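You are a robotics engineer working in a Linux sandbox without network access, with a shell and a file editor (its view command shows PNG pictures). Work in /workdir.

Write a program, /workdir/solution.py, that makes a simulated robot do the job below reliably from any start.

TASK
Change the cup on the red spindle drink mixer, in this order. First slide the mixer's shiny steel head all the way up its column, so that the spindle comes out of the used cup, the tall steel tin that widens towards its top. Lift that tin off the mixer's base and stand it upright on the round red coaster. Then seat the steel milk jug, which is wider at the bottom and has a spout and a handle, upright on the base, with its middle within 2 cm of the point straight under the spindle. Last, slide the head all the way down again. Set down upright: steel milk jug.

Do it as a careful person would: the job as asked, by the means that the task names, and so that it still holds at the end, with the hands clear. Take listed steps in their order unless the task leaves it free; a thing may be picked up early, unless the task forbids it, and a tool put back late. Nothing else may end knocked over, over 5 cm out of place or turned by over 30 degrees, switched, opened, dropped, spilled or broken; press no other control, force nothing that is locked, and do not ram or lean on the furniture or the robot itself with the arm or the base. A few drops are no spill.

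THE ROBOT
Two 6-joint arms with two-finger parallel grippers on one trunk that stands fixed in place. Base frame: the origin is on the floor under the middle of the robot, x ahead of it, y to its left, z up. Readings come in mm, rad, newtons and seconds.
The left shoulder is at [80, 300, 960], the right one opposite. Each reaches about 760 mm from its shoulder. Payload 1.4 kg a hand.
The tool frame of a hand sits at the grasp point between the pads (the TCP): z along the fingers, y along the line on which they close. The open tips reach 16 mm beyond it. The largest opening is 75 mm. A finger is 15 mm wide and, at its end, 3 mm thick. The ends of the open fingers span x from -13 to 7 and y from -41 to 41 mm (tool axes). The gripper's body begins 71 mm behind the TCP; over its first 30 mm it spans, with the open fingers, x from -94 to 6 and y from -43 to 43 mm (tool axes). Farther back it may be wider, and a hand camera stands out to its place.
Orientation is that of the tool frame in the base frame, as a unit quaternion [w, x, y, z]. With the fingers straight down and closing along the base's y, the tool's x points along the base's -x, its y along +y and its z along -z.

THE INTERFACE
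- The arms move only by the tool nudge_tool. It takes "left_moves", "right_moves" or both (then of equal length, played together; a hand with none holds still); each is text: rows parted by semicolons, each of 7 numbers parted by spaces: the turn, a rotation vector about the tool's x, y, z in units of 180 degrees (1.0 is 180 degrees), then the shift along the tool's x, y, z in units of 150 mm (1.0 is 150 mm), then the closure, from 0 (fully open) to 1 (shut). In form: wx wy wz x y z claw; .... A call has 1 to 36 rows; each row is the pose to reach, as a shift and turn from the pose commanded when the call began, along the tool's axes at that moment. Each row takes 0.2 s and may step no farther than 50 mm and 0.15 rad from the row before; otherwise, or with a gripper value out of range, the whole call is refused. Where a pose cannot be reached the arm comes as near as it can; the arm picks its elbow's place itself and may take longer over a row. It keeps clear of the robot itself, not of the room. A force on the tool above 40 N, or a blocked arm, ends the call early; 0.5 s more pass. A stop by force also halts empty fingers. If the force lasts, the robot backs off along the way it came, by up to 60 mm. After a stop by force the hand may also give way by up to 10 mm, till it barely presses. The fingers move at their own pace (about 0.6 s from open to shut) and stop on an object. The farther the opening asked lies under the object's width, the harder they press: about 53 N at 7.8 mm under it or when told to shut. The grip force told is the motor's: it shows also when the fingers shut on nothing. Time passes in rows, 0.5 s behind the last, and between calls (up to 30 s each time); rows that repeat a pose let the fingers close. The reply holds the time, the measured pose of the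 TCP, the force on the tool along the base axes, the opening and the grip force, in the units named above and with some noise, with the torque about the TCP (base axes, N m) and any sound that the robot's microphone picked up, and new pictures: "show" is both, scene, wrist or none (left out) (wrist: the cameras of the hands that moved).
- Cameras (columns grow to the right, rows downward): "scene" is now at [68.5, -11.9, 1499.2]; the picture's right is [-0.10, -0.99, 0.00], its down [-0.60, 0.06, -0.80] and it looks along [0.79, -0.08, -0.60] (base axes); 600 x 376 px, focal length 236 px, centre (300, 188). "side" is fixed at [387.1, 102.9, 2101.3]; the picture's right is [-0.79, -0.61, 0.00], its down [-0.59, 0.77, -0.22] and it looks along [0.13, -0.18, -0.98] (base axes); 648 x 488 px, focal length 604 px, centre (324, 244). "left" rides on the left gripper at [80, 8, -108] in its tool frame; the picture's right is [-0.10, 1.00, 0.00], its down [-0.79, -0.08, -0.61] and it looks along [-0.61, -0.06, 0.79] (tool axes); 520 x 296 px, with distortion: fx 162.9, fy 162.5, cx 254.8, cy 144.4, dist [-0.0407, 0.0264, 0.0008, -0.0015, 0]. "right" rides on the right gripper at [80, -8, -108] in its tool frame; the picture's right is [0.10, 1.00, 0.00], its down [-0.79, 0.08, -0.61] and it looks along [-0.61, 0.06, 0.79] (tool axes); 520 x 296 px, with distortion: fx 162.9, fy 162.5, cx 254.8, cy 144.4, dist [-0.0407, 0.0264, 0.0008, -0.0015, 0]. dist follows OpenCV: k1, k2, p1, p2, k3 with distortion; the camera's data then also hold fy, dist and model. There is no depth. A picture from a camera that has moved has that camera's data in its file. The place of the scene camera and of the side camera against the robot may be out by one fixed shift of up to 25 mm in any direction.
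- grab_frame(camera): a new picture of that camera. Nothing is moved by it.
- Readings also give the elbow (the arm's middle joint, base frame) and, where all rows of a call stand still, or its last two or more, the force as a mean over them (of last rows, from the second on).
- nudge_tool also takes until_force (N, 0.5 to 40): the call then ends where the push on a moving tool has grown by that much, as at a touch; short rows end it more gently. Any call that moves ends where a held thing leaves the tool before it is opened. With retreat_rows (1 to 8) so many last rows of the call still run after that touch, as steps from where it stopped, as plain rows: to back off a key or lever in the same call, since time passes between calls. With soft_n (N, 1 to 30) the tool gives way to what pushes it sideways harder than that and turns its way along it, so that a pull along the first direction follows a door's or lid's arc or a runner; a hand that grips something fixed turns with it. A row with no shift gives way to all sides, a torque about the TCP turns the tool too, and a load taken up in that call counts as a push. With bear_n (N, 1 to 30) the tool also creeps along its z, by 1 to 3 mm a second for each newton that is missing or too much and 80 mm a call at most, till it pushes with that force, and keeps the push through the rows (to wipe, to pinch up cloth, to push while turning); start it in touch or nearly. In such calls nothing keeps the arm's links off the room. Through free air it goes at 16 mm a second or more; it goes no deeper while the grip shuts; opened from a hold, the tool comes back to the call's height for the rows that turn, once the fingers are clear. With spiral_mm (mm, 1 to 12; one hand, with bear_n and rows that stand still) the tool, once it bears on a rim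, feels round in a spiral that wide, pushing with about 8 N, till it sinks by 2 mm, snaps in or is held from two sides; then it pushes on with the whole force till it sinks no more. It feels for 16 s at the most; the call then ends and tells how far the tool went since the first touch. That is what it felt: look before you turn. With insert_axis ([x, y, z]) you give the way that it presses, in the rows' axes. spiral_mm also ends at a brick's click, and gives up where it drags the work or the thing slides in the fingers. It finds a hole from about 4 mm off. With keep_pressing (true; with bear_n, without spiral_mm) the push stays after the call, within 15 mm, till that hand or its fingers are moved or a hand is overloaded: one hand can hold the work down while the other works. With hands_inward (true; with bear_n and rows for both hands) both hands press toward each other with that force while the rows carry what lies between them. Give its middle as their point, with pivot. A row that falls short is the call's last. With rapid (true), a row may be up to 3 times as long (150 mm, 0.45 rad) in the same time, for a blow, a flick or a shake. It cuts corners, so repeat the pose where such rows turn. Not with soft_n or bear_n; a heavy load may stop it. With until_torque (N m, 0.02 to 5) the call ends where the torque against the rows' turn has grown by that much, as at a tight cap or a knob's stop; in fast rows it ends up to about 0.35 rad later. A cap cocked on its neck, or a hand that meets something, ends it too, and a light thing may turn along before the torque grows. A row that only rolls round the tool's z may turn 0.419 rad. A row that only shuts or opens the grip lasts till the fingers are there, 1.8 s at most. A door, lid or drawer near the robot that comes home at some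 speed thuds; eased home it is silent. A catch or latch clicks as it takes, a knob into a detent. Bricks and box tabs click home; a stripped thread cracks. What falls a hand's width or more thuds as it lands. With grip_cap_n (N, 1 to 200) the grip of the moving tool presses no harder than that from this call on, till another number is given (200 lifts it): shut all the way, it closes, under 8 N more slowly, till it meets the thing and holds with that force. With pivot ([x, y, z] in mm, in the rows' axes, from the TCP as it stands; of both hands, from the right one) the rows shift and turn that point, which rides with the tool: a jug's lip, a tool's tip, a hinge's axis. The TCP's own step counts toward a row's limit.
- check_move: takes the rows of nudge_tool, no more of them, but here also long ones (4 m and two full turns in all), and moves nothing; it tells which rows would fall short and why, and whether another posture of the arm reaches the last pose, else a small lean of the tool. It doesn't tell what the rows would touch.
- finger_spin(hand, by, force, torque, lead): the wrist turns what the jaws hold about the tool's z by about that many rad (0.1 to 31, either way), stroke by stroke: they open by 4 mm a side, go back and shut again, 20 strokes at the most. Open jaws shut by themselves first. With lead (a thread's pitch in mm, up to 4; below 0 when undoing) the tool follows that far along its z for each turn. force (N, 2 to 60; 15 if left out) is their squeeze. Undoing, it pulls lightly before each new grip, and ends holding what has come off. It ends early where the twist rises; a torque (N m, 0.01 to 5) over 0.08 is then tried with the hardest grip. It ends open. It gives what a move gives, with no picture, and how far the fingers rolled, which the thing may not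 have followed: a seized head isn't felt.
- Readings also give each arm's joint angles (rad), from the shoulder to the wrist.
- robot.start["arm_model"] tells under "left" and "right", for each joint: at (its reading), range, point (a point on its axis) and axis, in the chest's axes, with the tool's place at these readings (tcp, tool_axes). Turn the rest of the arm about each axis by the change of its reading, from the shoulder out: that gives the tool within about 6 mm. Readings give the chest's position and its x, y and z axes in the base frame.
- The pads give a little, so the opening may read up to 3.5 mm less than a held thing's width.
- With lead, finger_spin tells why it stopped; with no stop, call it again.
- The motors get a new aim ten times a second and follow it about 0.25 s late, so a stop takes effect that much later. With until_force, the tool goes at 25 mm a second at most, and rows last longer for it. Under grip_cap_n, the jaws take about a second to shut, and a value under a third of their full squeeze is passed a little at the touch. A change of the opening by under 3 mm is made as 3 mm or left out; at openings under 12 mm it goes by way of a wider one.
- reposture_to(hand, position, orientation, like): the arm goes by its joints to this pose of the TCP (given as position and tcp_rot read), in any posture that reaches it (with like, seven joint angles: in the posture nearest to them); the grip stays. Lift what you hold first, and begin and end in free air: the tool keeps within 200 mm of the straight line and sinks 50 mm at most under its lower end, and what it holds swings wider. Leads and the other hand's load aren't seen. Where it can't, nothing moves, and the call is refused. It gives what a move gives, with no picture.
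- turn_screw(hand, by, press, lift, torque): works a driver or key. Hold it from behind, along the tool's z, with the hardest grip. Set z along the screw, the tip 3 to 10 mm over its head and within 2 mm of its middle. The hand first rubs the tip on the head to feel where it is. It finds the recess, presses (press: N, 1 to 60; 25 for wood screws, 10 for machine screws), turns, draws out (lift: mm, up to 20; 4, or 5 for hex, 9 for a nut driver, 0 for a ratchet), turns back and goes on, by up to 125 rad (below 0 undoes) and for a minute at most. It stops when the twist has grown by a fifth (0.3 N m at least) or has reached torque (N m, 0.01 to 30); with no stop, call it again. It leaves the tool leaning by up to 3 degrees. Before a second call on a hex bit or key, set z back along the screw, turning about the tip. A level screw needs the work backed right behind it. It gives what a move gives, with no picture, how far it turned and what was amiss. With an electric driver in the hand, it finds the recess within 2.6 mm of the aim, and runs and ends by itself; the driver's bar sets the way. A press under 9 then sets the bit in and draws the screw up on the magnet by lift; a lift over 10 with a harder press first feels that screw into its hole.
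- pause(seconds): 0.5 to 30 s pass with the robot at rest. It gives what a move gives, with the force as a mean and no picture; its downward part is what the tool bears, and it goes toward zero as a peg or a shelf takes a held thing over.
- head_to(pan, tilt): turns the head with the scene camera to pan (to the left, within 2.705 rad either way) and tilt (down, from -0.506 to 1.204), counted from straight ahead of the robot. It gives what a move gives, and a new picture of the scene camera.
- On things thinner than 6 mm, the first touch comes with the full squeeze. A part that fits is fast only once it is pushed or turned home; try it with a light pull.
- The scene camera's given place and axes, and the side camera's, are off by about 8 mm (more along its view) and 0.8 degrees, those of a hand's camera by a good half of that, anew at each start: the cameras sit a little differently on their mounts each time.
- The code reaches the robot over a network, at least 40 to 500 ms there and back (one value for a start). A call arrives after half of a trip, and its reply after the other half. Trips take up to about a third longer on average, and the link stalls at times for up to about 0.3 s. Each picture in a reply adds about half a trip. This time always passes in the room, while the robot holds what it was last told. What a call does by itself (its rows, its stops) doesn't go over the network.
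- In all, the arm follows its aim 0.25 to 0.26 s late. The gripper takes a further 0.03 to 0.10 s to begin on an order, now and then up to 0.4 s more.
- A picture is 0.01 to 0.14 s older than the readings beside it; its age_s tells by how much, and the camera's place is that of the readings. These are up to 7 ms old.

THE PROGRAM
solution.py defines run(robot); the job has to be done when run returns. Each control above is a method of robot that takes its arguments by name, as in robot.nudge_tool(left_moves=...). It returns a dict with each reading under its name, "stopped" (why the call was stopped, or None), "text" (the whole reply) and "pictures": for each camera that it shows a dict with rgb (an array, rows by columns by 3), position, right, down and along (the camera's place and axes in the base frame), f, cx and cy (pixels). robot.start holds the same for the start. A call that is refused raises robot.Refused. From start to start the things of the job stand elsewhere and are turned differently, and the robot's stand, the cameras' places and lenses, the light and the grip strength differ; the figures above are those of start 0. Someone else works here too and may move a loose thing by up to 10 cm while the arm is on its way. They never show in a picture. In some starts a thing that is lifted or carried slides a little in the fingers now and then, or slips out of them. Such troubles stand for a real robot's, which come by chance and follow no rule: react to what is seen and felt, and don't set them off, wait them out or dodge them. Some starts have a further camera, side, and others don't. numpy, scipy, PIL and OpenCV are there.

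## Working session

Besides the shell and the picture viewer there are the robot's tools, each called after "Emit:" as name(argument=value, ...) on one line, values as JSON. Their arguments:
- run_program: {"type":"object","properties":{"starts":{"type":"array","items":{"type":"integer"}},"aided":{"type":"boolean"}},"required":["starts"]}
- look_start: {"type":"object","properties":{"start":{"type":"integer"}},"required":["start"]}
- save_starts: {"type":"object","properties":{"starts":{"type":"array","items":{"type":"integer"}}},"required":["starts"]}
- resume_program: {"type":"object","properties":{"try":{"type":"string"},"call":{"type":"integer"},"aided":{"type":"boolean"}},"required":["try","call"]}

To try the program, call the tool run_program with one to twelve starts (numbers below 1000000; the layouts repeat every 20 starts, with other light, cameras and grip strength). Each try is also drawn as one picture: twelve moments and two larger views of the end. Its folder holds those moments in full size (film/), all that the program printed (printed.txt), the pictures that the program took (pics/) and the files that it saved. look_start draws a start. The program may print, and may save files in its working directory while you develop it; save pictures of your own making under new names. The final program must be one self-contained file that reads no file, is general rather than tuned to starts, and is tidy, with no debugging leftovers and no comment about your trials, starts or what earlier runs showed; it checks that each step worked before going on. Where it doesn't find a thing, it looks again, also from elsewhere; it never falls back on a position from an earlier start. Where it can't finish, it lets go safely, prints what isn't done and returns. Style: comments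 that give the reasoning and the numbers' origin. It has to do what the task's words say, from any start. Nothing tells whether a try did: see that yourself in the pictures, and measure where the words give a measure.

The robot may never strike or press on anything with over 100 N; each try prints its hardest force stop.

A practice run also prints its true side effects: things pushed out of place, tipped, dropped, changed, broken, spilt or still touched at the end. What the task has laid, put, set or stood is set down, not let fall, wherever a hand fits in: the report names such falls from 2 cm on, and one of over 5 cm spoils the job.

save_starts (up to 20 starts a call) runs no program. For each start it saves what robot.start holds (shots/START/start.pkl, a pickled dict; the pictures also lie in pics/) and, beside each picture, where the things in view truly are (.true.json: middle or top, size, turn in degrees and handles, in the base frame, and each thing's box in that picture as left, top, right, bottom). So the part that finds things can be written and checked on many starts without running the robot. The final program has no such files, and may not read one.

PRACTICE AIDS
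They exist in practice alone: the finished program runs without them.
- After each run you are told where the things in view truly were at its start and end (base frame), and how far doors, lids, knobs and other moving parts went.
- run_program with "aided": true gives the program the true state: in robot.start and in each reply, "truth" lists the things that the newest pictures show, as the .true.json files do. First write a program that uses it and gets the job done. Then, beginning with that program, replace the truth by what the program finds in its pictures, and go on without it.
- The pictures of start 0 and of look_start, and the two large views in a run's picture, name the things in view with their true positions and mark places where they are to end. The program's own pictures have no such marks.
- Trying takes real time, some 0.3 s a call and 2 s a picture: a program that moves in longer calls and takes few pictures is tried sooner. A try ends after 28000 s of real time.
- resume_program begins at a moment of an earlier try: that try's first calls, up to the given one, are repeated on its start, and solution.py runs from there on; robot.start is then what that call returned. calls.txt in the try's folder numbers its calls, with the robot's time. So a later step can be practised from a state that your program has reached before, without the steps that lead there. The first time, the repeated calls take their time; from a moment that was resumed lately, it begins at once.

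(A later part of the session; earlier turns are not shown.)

View /tmp/a.png

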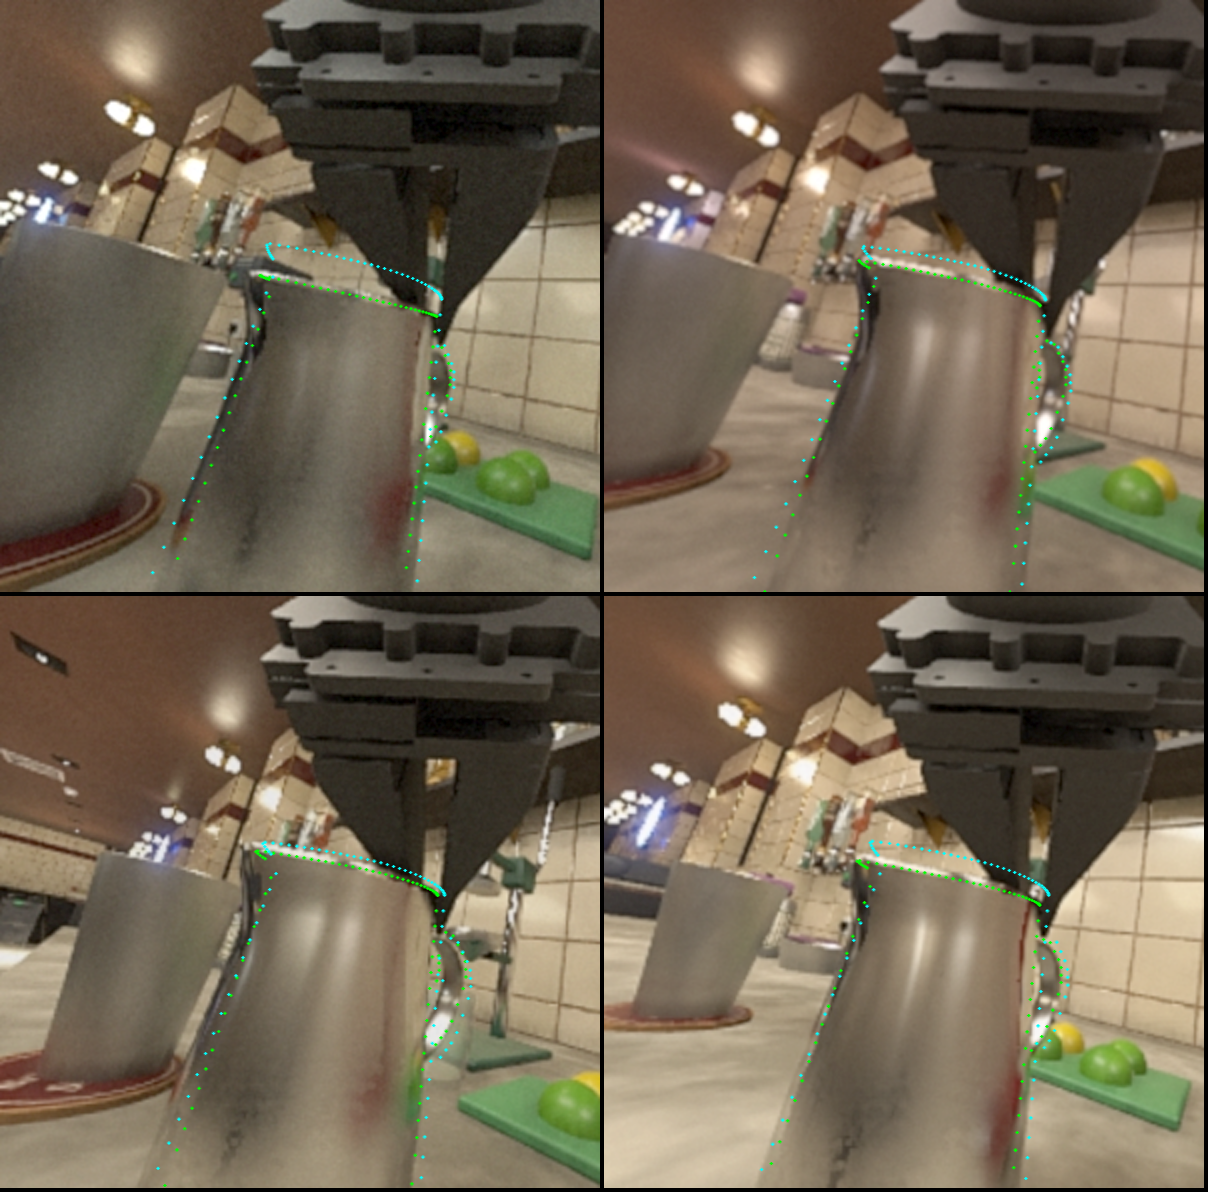

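```bash
cd /workdir; wc -l src/*; cat dev/build.sh
```

```text
   69 src/10_base.py
  131 src/20_view.py
  212 src/30_shapes.py
  266 src/40_arm.py
  188 src/50_bench.py
  216 src/60_plan.py
  132 src/70_lookout.py
  233 src/75_steps.py
   81 src/79_job.py
 1528 total
#!/bin/bash
# build.sh [extra files]
cd /workdir; cat src/*.py "$@" > solution.py; python3 -m py_compile solution.py
```

```bash
cd /workdir; cat src/10_base* src/20_view* src/30_shapes*
```

```text
import copy

import cv2
import numpy as np
from scipy.optimize import least_squares
from scipy.sparse import coo_matrix
from scipy.sparse.csgraph import dijkstra
from scipy.spatial.transform import Rotation

UP = np.array([0.0, 0.0, 1.0])


def unit(v):
    v = np.asarray(v, float)
    return v / np.linalg.norm(v, axis=-1, keepdims=True)


def turn(rotvec):
    return Rotation.from_rotvec(rotvec).as_matrix()


def turn_between(a, b):
    """Rotation vector (base axes) that takes orientation a to b."""
    return Rotation.from_matrix(b @ a.T).as_rotvec()


def heading(degrees):
    """Level unit vector, counted from straight ahead to the left."""
    a = np.radians(degrees)
    return np.stack([np.cos(a), np.sin(a), 0 * a], -1)


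def spin(degrees):
    """Rotation about the plumb line; for an array of angles, one each."""
    return turn(np.radians(degrees)[..., None] * UP)


def flat(v):
    """Level length of a vector."""
    return np.hypot(v[..., 0], v[..., 1])


def bearing(v):
    return np.degrees(np.arctan2(v[..., 1], v[..., 0]))


def wrap(degrees):
    return (degrees + 180) % 360 - 180


def attitude(yaw, pitch, roll=0.0):
    """Tool axes for fingers that point along yaw and pitch degrees down.

    With no roll they close level and the hand's camera hangs underneath.
    """
    z = np.cos(np.radians(pitch)) * heading(yaw) - np.sin(np.radians(pitch)) * UP
    y = heading(yaw + 90)
    return np.column_stack([np.cross(y, z), y, z]) @ turn(UP * np.radians(roll))


def grid(*axes):
    """All combinations of the given values, one a row."""
    return np.stack(np.meshgrid(*axes, indexing="ij"), -1).reshape(-1, len(axes)).astype(float)


def span(half, step):
    n = int(round(half / step))
    return np.arange(-n, n + 1) * float(step)


class View:
    """A picture with its camera, and the picture's edges."""

    def __init__(self, picture):
        self.rgb = np.ascontiguousarray(picture["rgb"], np.uint8)
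        self.eye = np.array(picture["position"], float)
        self.axes = np.array([picture[k] for k in ("right", "down", "along")], float)
        self.f = np.array([picture["f"], picture.get("fy", picture["f"])], float)
        # The camera's data count from the picture's corner, arrays from the first pixel's middle.
        self.centre = np.array([picture["cx"], picture["cy"]], float) - 0.5
        self.dist = np.array(picture.get("dist", np.zeros(5)), float)
        self.hidden = np.zeros(self.rgb.shape[:2], np.uint8)
        self._fields = {}

    def project(self, points):
        """Pixels of points; those behind or far beside the camera land off the picture."""
        c = (points - self.eye) @ self.axes.T
        depth = np.maximum(c[..., 2], 1e-3)
        x, y = np.clip(c[..., 0] / depth, -3, 3), np.clip(c[..., 1] / depth, -3, 3)
        if self.dist.any():
            k1, k2, p1, p2, k3 = self.dist
            rr = x * x + y * y
            gain = 1 + rr * (k1 + rr * (k2 + rr * k3))
            x, y = (x * gain + 2 * p1 * x * y + p2 * (rr + 2 * x * x),
                    y * gain + p1 * (rr + 2 * y * y) + 2 * p2 * x * y)
        return np.stack([x, y], -1) * self.f + self.centre

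    def rays(self, pixels):
        slopes = ((np.asarray(pixels, float) - self.centre) / self.f).reshape(-1, 1, 2)
        slopes = cv2.undistortPoints(slopes, np.eye(3), self.dist)[:, 0]
        return np.column_stack([slopes, np.ones(len(slopes))]) @ self.axes

    def sample(self, image, pixels):
        """Values of an image of the picture's size at pixels; zero off it."""
        listed = pixels.reshape(-1, 2).astype(np.float32)
        rows = np.pad(listed, ((0, -len(listed) % 1024), (0, 0))).reshape(-1, 1024, 2)
        values = cv2.remap(image, rows, None, cv2.INTER_LINEAR)
        values = values.reshape((-1,) + image.shape[2:])[:len(listed)]
        return values.reshape(pixels.shape[:-1] + image.shape[2:])

    def without(self, *clouds):
        """This view with the hull of each cloud of points left out."""
        view = copy.copy(self)
        mask = np.zeros_like(self.hidden)
        for cloud in clouds:
            cv2.fillConvexPoly(mask, cv2.convexHull(self.project(cloud).astype(np.int32)), 1)
        view.hidden, view._fields = self.hidden | cv2.dilate(mask, np.ones((7, 7), np.uint8)), {}
        return view

    def edges(self, blur):
        """Edge direction as a doubled angle (cos, sin), of length 1 on any clear edge.

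        Steel mirrors its surroundings, so neither the sign nor the size of
        the contrast along its outline is known; only the direction counts.
        """
        if ("edge", blur) not in self._fields:
            smooth = cv2.GaussianBlur(self.rgb.astype(np.float32), (0, 0), 0.7)
            gx = cv2.Sobel(smooth, cv2.CV_32F, 1, 0) / 8
            gy = cv2.Sobel(smooth, cv2.CV_32F, 0, 1) / 8
            xx, yy, xy = (gx * gx).mean(2), (gy * gy).mean(2), (gx * gy).mean(2)
            # Slopes under 3 grey levels a pixel are grain and the stone's mottle.
            scale = cv2.dilate(xx + yy, np.ones((3, 3))) + 3.0 ** 2
            field = np.dstack([xx - yy, 2 * xy]) / scale[..., None]
            field[self.hidden > 0] = 0
            self._fields["edge", blur] = cv2.GaussianBlur(field, (0, 0), blur) if blur else field
        return self._fields["edge", blur]

    def redness(self):
        """1 on red paint, 0 on all else: under warm light the stone's (R-G)/(R+G) stays below 0.2."""
        red, green, blue = np.moveaxis(cv2.GaussianBlur(self.rgb.astype(np.float32), (0, 0), 0.7), -1, 0)
        other = np.maximum(green, blue)
        return np.clip(((red - other) / (red + other + 10) - 0.2) / 0.15, 0, 1)

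    def red_slopes(self, blur):
        """Which way it gets redder; of length 1 on the border of red paint."""
        if ("red", blur) not in self._fields:
            red = cv2.GaussianBlur(self.redness(), (0, 0), 1.0 + blur)
            field = np.dstack([cv2.Sobel(red, cv2.CV_32F, 1, 0), cv2.Sobel(red, cv2.CV_32F, 0, 1)])
            field[self.hidden > 0] = 0
            self._fields["red", blur] = field * np.float32((1.0 + blur) * 3.1 / 8)
        return self._fields["red", blur]

    def match(self, points, tangents, blur=0, red=False):
        """For each outline point: 1 on an edge that runs with it, -1 on one across it.

        With red, half of that goes by whether red lies to the tangent's left.
        Also tells which of the points are in sight.
        """
        pixels = self.project(points)
        d = self.project(points + tangents) - pixels
        dx, dy = np.moveaxis(d / (np.linalg.norm(d, axis=-1, keepdims=True) + 1e-9), -1, 0)
        e = self.sample(self.edges(blur), pixels)
        score = e[..., 0] * (dy * dy - dx * dx) - e[..., 1] * 2 * dx * dy
        if red:
            e = self.sample(self.red_slopes(blur), pixels)
            score = (score + e[..., 0] * dy - e[..., 1] * dx) / 2
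        return score, self.sample(1 - self.hidden, pixels)

    def room_turn(self, guesses):
        """Rotation vector of the room's axes as this camera has them.

        Walls, tiles and furniture are plumb and square, so most straight
        edges run along one of three axes. Gives None unless 150 pixels of
        edge bear the answer out on two axes (two fix a rotation).
        """
        grey = cv2.GaussianBlur(cv2.cvtColor(self.rgb, cv2.COLOR_RGB2GRAY), (0, 0), 0.8)
        lines = cv2.createLineSegmentDetector(scale=1.0).detect(grey)[0]
        if lines is None:
            return None
        a, b = lines[:, 0, :2], lines[:, 0, 2:]
        length = np.linalg.norm(a - b, axis=1)
        keep = (length > 12) & (self.sample(self.hidden, (a + b) / 2) == 0)
        if keep.sum() < 10:
            return None
        a, b, length = self.rays(a[keep]), self.rays(b[keep]), length[keep]
        normal, middle = unit(np.cross(a, b)), unit(a + b)

        def misfit(rotvec):
            room = turn(rotvec)
            return np.abs(normal @ room) / np.sqrt(1.02 - (middle @ room) ** 2)

        votes = (np.exp(-(misfit(guesses).min(-1) / 0.035) ** 2) * length).sum(-1)
        best = guesses[np.argmax(votes)]
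        for width in (0.03, 0.02):
            best = least_squares(lambda w: misfit(w).min(-1) * np.sqrt(length / 20), best,
                                 loss="arctan", f_scale=width).x
        off = misfit(best)
        support = [length[(off.min(1) < 0.025) & (off.argmin(1) == k)].sum() for k in range(3)]
        return best if sorted(support)[1] > 150 else None



class Shape:
    """A thing known by its outline. Sizes are in mm, measured in pictures against known places."""

    red = False

    def __init__(self, name):
        self.name = name

    def outline(self, eye):
        """Points, tangents and weights of the outline, for eyes (rows) in the thing's own axes."""
        raise NotImplementedError

    def fit(self, view, places, turns, blur=0):
        """How well the outline lies on the picture's edges, for each place and rotation matrix.

        A whole outline weighs about 100. Chance edges give up to 0.1, so that
        is taken off; what is hidden or off the picture counts for nothing.
        """
        turns = np.broadcast_to(turns, (len(places), 3, 3))
        scores = []
        for k in range(0, len(places), 4000):  # in batches, to bound the memory
            place, back = places[k:k + 4000], turns[k:k + 4000].swapaxes(1, 2)
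            points, tangents, weights = self.outline(np.einsum("nij,nj->ni", back, view.eye - place))
            match, seen = view.match(points @ back + place[:, None], tangents @ back, blur, self.red)
            scores.append(((match - 0.1 * seen) * weights).sum(-1) / 100)
        return np.concatenate(scores)


def joined(eye, *parts):
    """One outline from parts, each (points, tangents, the part's weight in all)."""
    points = [np.broadcast_to(p, (len(eye),) + p.shape[-2:]) for p, _, _ in parts]
    tangents = [np.broadcast_to(t, p.shape) for p, (_, t, _) in zip(points, parts)]
    weights = [np.broadcast_to(w / p.shape[1], p.shape[:2]) for p, (_, _, w) in zip(points, parts)]
    return np.concatenate(points, 1), np.concatenate(tangents, 1), np.concatenate(weights, 1)


def facing(eye, radius):
    """The eyes' bearing from an upright axis, and half the arc that they see of a circle round it."""
    distance = np.hypot(eye[:, 0:1], eye[:, 1:2])
    half = np.degrees(np.arccos(np.clip(radius / distance, -0.95, 0.95)))
    return np.degrees(np.arctan2(eye[:, 1:2], eye[:, 0:1])), half


def flanks(eye, low, high, weight):
    """The two sides of an upright cone between two (radius, height)."""
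    slope = (high[0] - low[0]) / (high[1] - low[1])
    toward, half = facing(eye, low[0] + slope * (eye[:, 2:] - low[1]))
    radius, z = np.linspace(low, high, 18)[1:-1].T[..., None]
    return [(radius * out + z * UP, out * slope + UP, weight / 2)
            for out in (heading(toward - half), heading(toward + half))]


def wire(corners, weight, count=16):
    """Points along a bent line."""
    corners = np.asarray(corners, float)
    at = np.linspace(0, len(corners) - 1, count + 2)[1:-1]
    steps = np.diff(corners, axis=0)[at.astype(int)]
    return corners[at.astype(int)] + steps * (at % 1)[:, None], unit(steps), weight


def tube(eye, line, radius):
    """The two sides of a round bar along a line (points, tangents, weight)."""
    points, tangents, weight = line
    aside = radius * unit(np.cross(points - eye[:, None], tangents))
    return [(points + aside, tangents, weight / 2), (points - aside, tangents, weight / 2)]


class Vessel(Shape):
    """An open cone; it is placed by the middle of its foot."""

    def __init__(self, name, foot, rim, height, weight):
        super().__init__(name)
        self.foot, self.rim, self.height, self.weight = foot, rim, height, weight
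        self.reach = max(foot, rim)

    def radius(self, z):
        return self.foot + (self.rim - self.foot) * z / self.height

    def lip(self, around):
        return self.rim * heading(around) + self.height * UP

    def hull(self):
        around = np.arange(0, 360, 20)
        return np.vstack([self.lip(around), self.foot * heading(around)])

    def parts(self, eye, flank_weight=40):
        toward, half = facing(eye, self.radius(eye[:, 2:]))
        # From below the rim its far half is hidden; the near half then counts twice.
        around = toward + np.where(eye[:, 2:] > self.height, 180.0, half) * (np.arange(40) - 19.5) / 20
        foot = toward + half * np.linspace(-0.9, 0.9, 16)
        return [(self.lip(around), self.lip(around + 1) - self.lip(around - 1), 100 - 1.5 * flank_weight),
                (self.foot * heading(foot), heading(foot + 90), flank_weight / 2),
                *flanks(eye, (self.foot, 0), (self.rim, self.height), flank_weight)]

    def outline(self, eye):
        return joined(eye, *self.parts(eye))


class Jug(Vessel):
    """Its handle, a bent strap, points along its own x; its spout the other way."""

    HANDLE = np.array([(37, 0, 97), (56, 0, 96), (71, 0, 84), (75, 0, 72), (67, 0, 47), (57, 0, 38), (43, 0, 29)])
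    STRAP, SPOUT, SPOUT_ARC = 10.0, 10.0, 48.0
    MIDDLE = 16.0  # from the body's axis to the middle of the whole, handle included

    def __init__(self, name, **sizes):
        super().__init__(name, **sizes)
        self.body = Vessel(name, **sizes)  # to search with while its yaw is unknown

    def lip(self, around):
        out = self.rim + self.SPOUT * np.maximum(1 - np.abs(wrap(around - 180)) / self.SPOUT_ARC, 0) ** 2
        return out[..., None] * heading(around) + self.height * UP

    def outline(self, eye):
        points, tangents, _ = wire(self.HANDLE, 0)
        points = np.vstack([points + (0, self.STRAP, 0), points - (0, self.STRAP, 0)])
        # The handle counts only against the background: before the body, mirror images mimic it.
        sight = eye[:, None] - points
        along = -(points[:, :2] * sight[..., :2]).sum(-1) / flat(sight) ** 2
        low, high = ((z - points[:, 2]) / (sight[..., 2] + 1e-6) for z in (0, self.height))
        nearest = points + np.clip(along, np.minimum(low, high), np.maximum(low, high))[..., None] * sight
        clear = flat(nearest) > self.radius(nearest[..., 2]) + 2
        # The flanks mirror the counter and often vanish against it, so they count for less.
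        return joined(eye, *self.parts(eye, 28), (points, np.tile(tangents, (2, 1)), 25 * clear))


class Coaster(Shape):
    """Placed by the middle of its top. A light ring parts its red into a disc and a border."""

    red = True
    RADIUS, DISC, THICK = 50.0, 39.5, 5.0

    def outline(self, eye):
        around = np.arange(0, 360, 10)
        return joined(eye, *[(r * heading(around), heading(around + 90), 50) for r in (self.DISC, self.RADIUS - 1)])


class Mixer(Shape):
    """The red base and column, placed by the seat: the base's top under the spindle."""

    red = True
    BASE = (-70, 138), (-79, 79), (-20, 0)
    COLUMN = (80, 132), (-32, 32), (-8, 237)
    ROUND = 8.5

    def outline(self, eye):
        parts = []
        for box in (self.BASE, self.COLUMN):
            box = np.array(box) + (self.ROUND, -self.ROUND)
            for axis, i, j in grid(range(3), (0, 1), (0, 1)).astype(int):
                along, a, b = np.roll(np.eye(3), -axis, 0)
                ends = box[axis][:, None] * along + (a @ box[:, i]) * a + (b @ box[:, j]) * b
                points, _, length = wire(ends, np.ptp(box[axis]) / 13, 8)
                # An edge is on the outline where the eye sees just one of its two faces.
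                one, two = ((eye - points[0]) @ face > 0 for face in (a * (2 * i - 1), b * (2 * j - 1)))
                way = (one.astype(float) - two)[:, None, None] * (2 * i - 1) * (2 * j - 1) * along
                if way.any():
                    out = np.cross(way, eye[:, None] - points)
                    out /= np.linalg.norm(out, axis=-1, keepdims=True) + 1e-9
                    parts.append((points + self.ROUND * out, way, length * (one != two)[:, None]))
        return joined(eye, *parts)


class Head(Shape):
    """The mixer's steel head with its handle, placed by the seat plus its lift."""

    PROFILE = [(22, 240), (44, 262), (44, 342), (20, 365)]  # radius and height
    BAR = np.array([-70.0, 0.0, 300.0])
    BAR_HALF = 30
    TIP = 56.0  # the spindle's end
    TRAVEL = 120.0

    def outline(self, eye):
        parts = []
        for low, high in zip(self.PROFILE, self.PROFILE[1:]):
            parts += flanks(eye, low, high, np.hypot(*np.subtract(high, low)) / 2)
        bar = wire([self.BAR - (0, self.BAR_HALF, 0), self.BAR + (0, self.BAR_HALF, 0)], 30)
        return joined(eye, *parts, *tube(eye, bar, 6))


def sight_axes(view, point):
    """Axes along the line of sight, across it and up: a picture is least sure along the first."""
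    along = unit(point - view.eye)
    across = unit(np.cross(UP, along))
    return np.array([along, across, np.cross(along, across)])


def climb(score, start, steps, rounds=4):
    """The best parameters near start: a pattern search that halves its steps."""
    best, steps = np.array(start, float), np.array(steps, float)
    pattern = grid(*[(0, -1, 1) if step else (0,) for step in steps])
    for _ in range(rounds):
        for _ in range(12):
            values = score(best + pattern * steps)
            k = int(np.argmax(values))
            best = best + pattern[k] * steps
            if k == 0:
                break
        steps = steps / 2
    return best, float(values[k])


def search(score, guesses, steps, blur=1.5, starts=6):
    """The best parameters and their score: the guesses are ranked on blurred edges, then refined."""
    order = np.argsort(-score(guesses, blur))
    picks = []
    for k in order[:300]:
        if len(picks) < starts and all((np.abs(guesses[k] - p) > 2.5 * np.array(steps)).any() for p in picks):
            picks.append(guesses[k])
    return max((climb(lambda x: score(x, 0), pick, steps, 3) for pick in picks), key=lambda found: found[1])
```

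```bash
cd /workdir; cat src/40_arm* src/50_bench*
```

```text
class Trouble(Exception):
    """A step did not work; the text says what was seen or felt."""


class Link:
    """The robot's controls, and the newest readings that came back."""

    def __init__(self, robot):
        self.robot = robot
        self.readings = dict(robot.start)

    def call(self, control, **arguments):
        try:
            reply = getattr(self.robot, control)(**arguments)
        except self.robot.Refused as refusal:
            raise Trouble(f"{control} was refused: {refusal}") from None
        self.readings.update(reply)
        return reply

    def picture(self, camera):
        return self.robot.grab_frame(camera=camera)["pictures"][camera]


class Chain:
    """Kinematics of one arm, in the poses that its readings give."""

    JOINTS = [0, 1, 3, 4, 5, 6]  # the third reading belongs to no joint
    STIFFNESS = np.array([80, 80, 80, 10, 10, 10]) * 1000.0  # N mm/rad, from lag against load

    def __init__(self, model, chest):
        self.rest = np.array(model["at"])[self.JOINTS]
        self.low, self.high = np.array(model["range"])[self.JOINTS].T
        self.points = np.array(model["point"])[self.JOINTS] + chest
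        self.axes = unit(np.array(model["axis"])[self.JOINTS])
        self.tcp = np.array(model["tcp"]) + chest
        self.tool = Rotation.from_matrix(np.array(model["tool_axes"]).T).as_matrix()

    def forward(self, q):
        """Place and axes of the tool, and the Jacobian (shift above turn)."""
        rot, shift, points, axes = np.eye(3), np.zeros(3), [], []
        for point, axis, joint in zip(self.points, self.axes, turn(self.axes * (q - self.rest)[:, None])):
            points.append(rot @ point + shift)
            axes.append(rot @ axis)
            shift = shift + rot @ (point - joint @ point)
            rot = rot @ joint
        tcp = rot @ self.tcp + shift
        return tcp, rot @ self.tool, np.vstack([np.cross(axes, tcp - points).T, np.transpose(axes)])

    def inverse(self, place, axes, q):
        """Joint angles near q for a pose, and by how many mm they miss it."""
        weights = np.array([1, 1, 1, 200, 200, 200])  # a turn counts as at a lever of 200 mm
        for _ in range(40):
            tcp, tool, jacobian = self.forward(q)
            miss = np.r_[place - tcp, turn_between(tool, axes)] * weights
            if np.linalg.norm(miss) < 0.1:
                break
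            jacobian = jacobian * weights[:, None]
            step = np.linalg.solve(jacobian.T @ jacobian + 100 * np.eye(6), jacobian.T @ miss)
            q = np.clip(q + step * min(1, 0.3 / (np.abs(step).max() + 1e-9)), self.low, self.high)
        return q, float(np.linalg.norm(miss))

    def leading(self, place, axes, force, q):
        """The command under which the soft joints rest at this pose and give this force."""
        if not np.any(force):
            return place, axes
        q, _ = self.inverse(place, axes, q)
        tcp, tool, jacobian = self.forward(q)
        ahead, turned, _ = self.forward(q + jacobian[:3].T @ force / self.STIFFNESS)
        return place + ahead - tcp, turned @ tool.T @ axes


class Arm:
    """One arm. It takes and gives poses as the bench has them: the readings, set right by its camera.

    The readings are out by up to 6 degrees, taken as a bend at the wrist,
    and by a shift. Both change with the posture, so each look renews them.
    """

    WRIST = np.array([-44.0, 0.0, -240.0])  # the wrist's pitch joint in tool axes
    STRETCH = 516.0  # upper arm and forearm
    WIDEST = 75.0
    CRUISE = 1110.0  # at this height the fingers pass 40 mm over the tin on the base

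    def __init__(self, link, name):
        self.link, self.name = link, name
        self.side = 1 if name == "left" else -1
        self.chain = Chain(link.readings["arm_model"][name], np.array(link.readings["chest position"]))
        self.shoulder = self.chain.points[0]
        self.parking = np.array([300.0, 380 * self.side, self.CRUISE])
        self.bend, self.shift = np.zeros(3), np.zeros(3)
        self.sighted = False
        self.command = self.read()
        self.trim = np.zeros(6)
        self.claw = 0.0
        self.load = 0.0

    def reading(self, what):
        return self.link.readings[f"{self.name}_{what}"]

    def joints(self):
        return np.array(self.reading("joint angles"))[Chain.JOINTS]

    def read(self):
        w, *xyz = self.reading("tcp_rot")
        return np.array(self.reading("position"), float), Rotation.from_quat([*xyz, w]).as_matrix()

    def swing(self, wrist):
        """The arm's own axes: the base's, turned with the shoulder."""
        return spin(bearing(wrist - self.shoulder))

    def bent(self, place, axes, sign):
        wrist = place + axes @ self.WRIST
        axes = turn(sign * self.swing(wrist) @ self.bend) @ axes
        return wrist - axes @ self.WRIST, axes

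    def pose(self):
        place, axes = self.bent(*self.read(), 1)
        return place - self.shift, axes

    def as_read(self, place, axes):
        return self.bent(place + self.shift, axes, -1)

    def extension(self, place, axes):
        """For poses as read: from the shoulder's joint to the wrist's, and the sine of the wrist's turn aside.

        The lengths are those of the arm model.
        """
        knuckle = place + axes @ np.array([-44.0, 0.0, -166.0]) - self.shoulder
        across = unit(np.cross(UP, knuckle))
        aside = (axes[..., 2] * across).sum(-1, keepdims=True)
        wrist = knuckle - 74 * unit(axes[..., 2] - aside * across) - 20 * np.cross(across, UP) - 41 * UP
        return wrist, aside[..., 0]

    def reaches(self, place, axes, spare=12):
        """Whether poses (any number) are in reach, with some mm to spare and the wrist 40 degrees aside at most."""
        wrist, aside = self.extension(*self.as_read(place, axes))
        return (np.linalg.norm(wrist, axis=-1) < self.STRETCH - spare) & (np.abs(aside) < np.sin(np.radians(40)))

    def play(self, commands):
        """One call through these commanded poses."""
        place, axes = self.command
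        rows = []
        for p, a in commands:
            # A row out of reach would end the call and leave the commanded pose unknown.
            wrist, _ = self.extension(p, a)
            p = p - max(np.linalg.norm(wrist) - self.STRETCH + 3, 0) * unit(wrist)
            rows.append(np.r_[axes.T @ turn_between(axes, a) / np.pi, axes.T @ (p - place) / 150, self.claw])
        text = ";".join(" ".join(f"{v:.5f}" for v in row) for row in rows)
        reply = self.link.call("nudge_tool", **{f"{self.name}_moves": text})
        self.command = p, a
        if reply["stopped"] or "out of reach" in reply["text"]:
            self.command, self.trim = self.read(), np.zeros(6)
            raise Trouble(f"the {self.name} arm was stopped: {reply['stopped'] or 'out of reach'}")

    def aim(self, place, axes):
        """The command for a pose, allowing for the load and the lag last seen."""
        place, axes = self.chain.leading(*self.as_read(place, axes), self.load * UP, self.joints())
        return place + self.trim[:3], turn(self.trim[3:]) @ axes

    def glide(self, commands, speed):
        """Straight on from command to command at a speed in mm/s, then a row at rest."""
        rows, (p0, a0) = [], self.command
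        for p1, a1 in commands:
            w = turn_between(a0, a1)
            # A row takes 0.2 s; turns go at 1 rad for each 300 mm.
            n = int(max(np.linalg.norm(p1 - p0), 300 * np.linalg.norm(w)) / (0.2 * speed)) + 1
            rows += [(p0 + f * (p1 - p0), turn(f * w) @ a0) for f in np.arange(1, n + 1) / n]
            p0, a0 = p1, a1
        rows.append((p0, a0))
        for k in range(0, len(rows), 36):
            self.play(rows[k:k + 36])

    def move(self, *poses, speed=160, within=None):
        """Go through poses; with within (mm), take up the joints' lag at the last."""
        self.glide([self.aim(*pose) for pose in poses], speed)
        if within is None:
            return
        for tries_left in range(4, -1, -1):
            place, axes = self.pose()
            miss = np.r_[poses[-1][0] - place, turn_between(axes, poses[-1][1])]
            off = np.linalg.norm(miss[:3])
            # Friction leaves the hand up to 25 mm off; what a few trims don't mend is an obstacle.
            if off > within + (8, 12, 16, 24, 32)[tries_left]:
                raise Trouble(f"the {self.name} hand is held up {off:.0f} mm from its aim")
            if not tries_left or (off < within and np.linalg.norm(miss[3:]) < 0.02):
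                return
            limit = np.array([25, 25, 25, 0.1, 0.1, 0.1])
            self.trim = np.clip(self.trim + miss, -limit, limit)
            self.glide([self.aim(*poses[-1])], 60)

    def travel(self, *poses, **options):
        """A long move; the lag of the last one says nothing about it."""
        self.trim = np.zeros(6)
        self.move(*poses, **options)

    def park(self):
        """Beside the trunk, out of the head's view."""
        self.spread(self.WIDEST)
        self.travel((self.parking, attitude(20 * self.side, 55)))

    def face(self, place, yaw):
        """A look at a place from before and above, as near as shows the mixer's whole base."""
        for back in range(170, 330, 10):
            pose = (place - back * heading(yaw)) * (1, 1, 0) + self.CRUISE * UP, attitude(yaw, 50)
            if self.reaches(*pose):
                break
        self.spread(self.WIDEST)
        self.travel(pose)
        return self.look()

    def relax(self):
        """Command the pose that the hand has, so that it presses on nothing."""
        self.load, self.trim = 0.0, np.zeros(6)
        self.glide([self.read()], 100)

    def spread(self, opening):
        """The fingers go to this opening with the next move."""
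        self.claw = max(1 - opening / self.WIDEST, 0)

    def grip(self, opening):
        """Open or shut at rest; gives the opening that results."""
        self.spread(opening)
        try:
            self.play([self.command] * 4)
        except Trouble:
            # A thing that settles between the pads can be taken for one that has left them.
            self.play([self.command] * 4)
        return self.reading("opening")

    def look(self, holding=None):
        """A picture from the hand. The room's plumb and level edges in it tell the hand's bend.

        Holding gives points round a held thing, in tool axes, whose edges must not count in that.
        """
        view = View(self.link.picture(self.name))
        place, axes = self.read()
        # The hand hides part of its own picture: two wedge fingers and the body behind them.
        gap = self.reading("opening") / 2
        parts = [grid((-94, 8), (-55, 55), (-130, -60))]
        for side in (-1, 1):
            parts.append(np.vstack([grid((-13, 7), (side * gap, side * (gap + 3)), (16,)),
                                    grid((-88, 7), (side * gap, side * (gap + 28)), (-60,))]))
        view = view.without(*[place + part @ axes.T for part in parts])
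        room = view if holding is None else view.without(place + holding @ axes.T)
        wrist = place + axes @ self.WRIST
        swing = self.swing(wrist)
        found = room.room_turn(-(self.bend + np.radians(grid(*[span(6, 2)] * 3))) @ swing.T)
        if found is not None and np.linalg.norm(found) < np.radians(12):
            self.bend = -swing.T @ found
        bend = turn(swing @ self.bend)
        view.eye, view.axes = wrist + bend @ (view.eye - wrist) - self.shift, view.axes @ bend.T
        return view

    def correct(self, view, shift):
        """Things showed this far from where the bench has them: that is the arm's own error."""
        self.shift, self.sighted = self.shift + shift, True
        view.eye = view.eye - shift

    def hulls(self):
        """Points round the hand and round the forearm."""
        place, axes = self.pose()
        cube = grid(*[(-45, 45)] * 3)
        hand = np.vstack([grid((-13, 7), (-20, 20), (16,)), grid((-94, 100), (-45, 45), (-71, -130)), self.WRIST + cube])
        return place + hand @ axes.T, np.vstack([place + axes @ self.WRIST + cube, self.reading("elbow") + cube])


COUNTER = 900.0  # the bench's frame has the counter here; each camera is shifted to agree
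MIXER, HEAD, COASTER = Mixer("mixer"), Head("mixer's head"), Coaster("coaster")
TIN = Vessel("tin", foot=30, rim=43, height=130, weight=1.3)
JUG = Jug("jug", foot=43.5, rim=34, height=110, weight=2.0)
GOALS = {TIN: COASTER, JUG: MIXER}
BASE_HEIGHT = -Mixer.BASE[2][0]


class Relief:
    """How high things stand over the counter, on a grid of 5 mm."""

    ORIGIN, CELL, SIZE = np.array([100.0, -700.0]), 5.0, (200, 280)

    def __init__(self, edge):
        self.edge = edge
        self.top = np.zeros(self.SIZE, np.float32)
        self.points = grid(*map(range, self.SIZE)).reshape(*self.SIZE, 2) * self.CELL + self.ORIGIN
        self._grown = {}

    def near(self, place, radius):
        return flat(self.points - place[:2]) <= radius

    def box(self, place, yaw, xs, ys):
        x, y = np.moveaxis((self.points - place[:2]) @ spin(yaw)[:2, :2], -1, 0)
        return (x >= xs[0]) & (x <= xs[1]) & (y >= ys[0]) & (y <= ys[1])

    def add(self, cells, height):
        self.top = np.maximum(self.top, np.float32(height) * cells)

    def highest(self, places, radius):
        """The greatest height within a radius of each place."""
        n = int(round(radius / self.CELL))
        if n not in self._grown:
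            self._grown[n] = cv2.dilate(self.top, cv2.getStructuringElement(cv2.MORPH_ELLIPSE, (2 * n + 1,) * 2))
        cells = np.clip(np.round((places[:, :2] - self.ORIGIN) / self.CELL), 0, np.subtract(self.SIZE, 1))
        return self._grown[n][tuple(cells.astype(int).T)]

    def on_counter(self, places, margin):
        return places[:, 0] > self.edge + margin


class Bench:
    """Where the things of the job are, and how to find them in a picture."""

    SEARCHED = grid(np.arange(390, 900, 6), span(540, 6), [COUNTER])  # all that the arms can reach
    # A thing in plain view scores 0.3 to 0.5, and the best of the clutter about 0.2.
    CLEAR, FAINT = 0.26, 0.12

    def __init__(self):
        self.place, self.yaw = {}, dict.fromkeys((MIXER, HEAD, COASTER, TIN, JUG), 0.0)
        self.edge = None

    def head_lift(self):
        return round(self.place[HEAD][2] - self.place[MIXER][2])

    def set_lift(self, lift):
        """Pictures tell the head's lift within 10 mm; near an end of its travel it is taken to be there."""
        end = 0.0 if lift < Head.TRAVEL / 2 else Head.TRAVEL
        self.place[HEAD] = self.place[MIXER] + (end if abs(lift - end) < 15 else lift) * UP

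    def at_goal(self, vessel):
        """The jug may be 20 mm off, and so far off the tin's foot is wholly on the coaster; 3 go to the camera's doubt.

        The jug has two middles, its body's and that with the handle: both count.
        """
        off = self.place[vessel] - self.place[GOALS[vessel]]
        return max(flat(off), flat(off + (vessel is JUG) * Jug.MIDDLE * heading(self.yaw[vessel]))) < 17

    def from_seat(self, places):
        return (places - self.place[MIXER]) @ spin(self.yaw[MIXER])

    def over_base(self, places):
        x, y, _ = np.moveaxis(self.from_seat(places), -1, 0)
        return (x > Mixer.BASE[0][0]) & (x < Mixer.BASE[0][1]) & (np.abs(y) < Mixer.BASE[1][1])

    def grounded(self, thing, places):
        """The places at the height where the thing would rest there."""
        rise = np.where(self.over_base(places), BASE_HEIGHT, 0.0)
        if thing is COASTER:
            rise = rise + Coaster.THICK
        elif COASTER in self.place:
            rise = rise + Coaster.THICK * (flat(places - self.place[COASTER]) < Coaster.RADIUS)
        return places * (1, 1, 0) + (COUNTER + rise[..., None]) * UP

    def hull(self, vessel):
        return self.place[vessel] + vessel.hull() @ spin(self.yaw[vessel]).T

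    def find_mixer(self, view):
        """Place, yaw and score of the mixer; its height is left free, as that shows the camera's own."""
        guesses = grid(np.arange(400, 950, 10), span(600, 10), [COUNTER + BASE_HEIGHT], span(60, 15))
        # Points on the base's corners and the column, which a vessel on the seat hides only in part.
        probes = np.array([(-55, -55, 0), (-55, 55, 0), (20, -65, 0), (20, 65, 0), (80, 0, 150), (80, 0, 200)])
        pixels = view.project(guesses[:, None, :3] + probes @ spin(guesses[:, 3]).swapaxes(1, 2))
        guesses = guesses[view.sample(view.redness(), pixels).mean(1) > 0.45]
        if not len(guesses):
            return None, 0.0, 0.0
        rough, _ = search(lambda x, blur: MIXER.fit(view, x[:, :3], spin(x[:, 3]), blur), guesses, (4, 4, 0, 2), 2)
        axes = sight_axes(view, rough[:3] + 60 * UP)
        x, score = search(lambda x, blur: MIXER.fit(view, rough[:3] + x[:, :3] @ axes, spin(x[:, 3]), blur),
                          grid(span(64, 8), span(12, 4), span(12, 4), rough[3] + span(4, 4)), (4, 2, 2, 1), 1)
        return rough[:3] + x[:3] @ axes, x[3], score

    def find_edge(self, view):
        """The counter's front: the first long edge across the picture, coming from the mixer."""
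        seat = self.place[MIXER]
        xs = seat[0] - np.arange(100, 400, 2)
        lines = grid(xs, seat[1] + np.arange(0, 600, 10), [COUNTER]).reshape(len(xs), -1, 3)
        match, _ = view.match(lines, heading(90.0))
        found = np.flatnonzero(match.mean(1) > 0.4)
        return xs[found[0]] if len(found) else xs[0]

    def find_lift(self, view):
        """How far up the head is, and the score of that."""
        seat, turned = self.place[MIXER], spin(self.yaw[MIXER])
        x, score = search(lambda x, blur: HEAD.fit(view, seat + x, turned, blur),
                          grid([0], span(3, 3), np.arange(-6, Head.TRAVEL + 9, 3)), (0, 1, 2), 1)
        return x[2], score

    def find(self, view, thing, around=None, radius=0):
        """Place, yaw and score of a loose thing: within a radius of a place, or anywhere."""
        places = self.SEARCHED
        if around is not None:
            step = min(radius / 4, 5)
            places = around + grid(span(radius, step), span(radius, step), [0])
        x, y, _ = self.from_seat(places).T
        places = self.grounded(thing, places[(np.abs(y) > 100) | (x < (-100 if thing is COASTER else 45)) | (x > 160)])
        others = [v for v in (TIN, JUG) if v is not thing and v in self.place]
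        if thing is COASTER:
            # The vessels mirror red, and one may stand on it.
            view = view.without(*map(self.hull, others))
            red = view.sample(view.redness(), view.project(places[:, None] + 35 * heading(np.arange(0, 360, 30))))
            places = places[red.mean(1) > 0.15]
        else:
            for other in others:
                places = places[flat(places - self.place[other]) > TIN.foot + JUG.foot - 10]
        if not len(places):
            return None, 0.0, 0.0
        shape = JUG.body if thing is JUG else thing
        place, score = search(lambda x, blur: shape.fit(view, x, np.eye(3), blur), places, (2, 2, 0))
        if thing is not JUG:
            return place, 0.0, score
        x, score = search(lambda x, blur: JUG.fit(view, x[:, :3], spin(x[:, 3]), blur),
                          np.r_[place, 0] + grid(span(3, 3), span(3, 3), [0], np.arange(-180, 180, 6)), (2, 2, 0, 4), 0.7)
        return x[:3], x[3], score

    def displacement(self, view, things, doubt):
        """How far from their places things show in a picture (one shift for all), and the score there.

        Doubt is the spread to expect, in mm: along the line of sight, across it, and up.
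        """
        first = things[0]
        axes = sight_axes(view, self.place[first] + (Head.BAR if first is HEAD else 60 * UP))

        def fit(x, blur):
            return sum(t.fit(view, self.place[t] + x @ axes, spin(self.yaw[t]), blur) for t in things)

        guesses = grid(*[span(2.5 * d, step) for d, step in zip(doubt, (8, 4, 4))])
        x, _ = search(lambda x, blur: fit(x, blur) - 0.01 * ((x / doubt) ** 2).sum(1), guesses, (3, 2, 2))
        return x @ axes, fit(x[None], 0)[0]

    def overhead(self):
        """Points up the raised spindle and head, and the radius at each: agitator, shaft, handle."""
        z = Head.TIP + np.arange(0, 250, 10)
        radii = np.select([z < Head.TIP + 20, z < Head.PROFILE[0][1]], [11, 4], 6 - Head.BAR[0])
        return self.place[MIXER] + (z[:, None] + Head.TRAVEL) * UP, radii

    def relief(self, without):
        relief = Relief(self.edge)
        seat, yaw = self.place[MIXER], self.yaw[MIXER]
        # The back of the counter, from the column on, is where the bar's other things stand; some are
        # glass and hardly show. So all of it counts as a tumbler high, save where the job's things are.
        back = relief.box(seat, yaw, (70, 900), (-900, 900))
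        back &= ~relief.box(seat, yaw, (0, Mixer.COLUMN[0][0]), Mixer.BASE[1])
        for thing in (COASTER, TIN, JUG):
            back &= ~relief.near(self.place[thing], 70)
        relief.add(back, 90)
        relief.add(relief.box(seat, yaw, *Mixer.BASE[:2]), BASE_HEIGHT)
        relief.add(relief.box(seat, yaw, *Mixer.COLUMN[:2]), 600)
        relief.add(relief.near(self.place[COASTER], Coaster.RADIUS), Coaster.THICK)
        for vessel in (TIN, JUG):
            if vessel is not without:
                cells = relief.near(self.place[vessel], vessel.reach)
                if vessel is JUG:
                    cells |= relief.box(self.place[JUG], self.yaw[JUG], (-45, Jug.HANDLE[:, 0].max()), (-14, 14))
                relief.add(cells, vessel.height + self.place[vessel][2] - COUNTER)
        return relief
```

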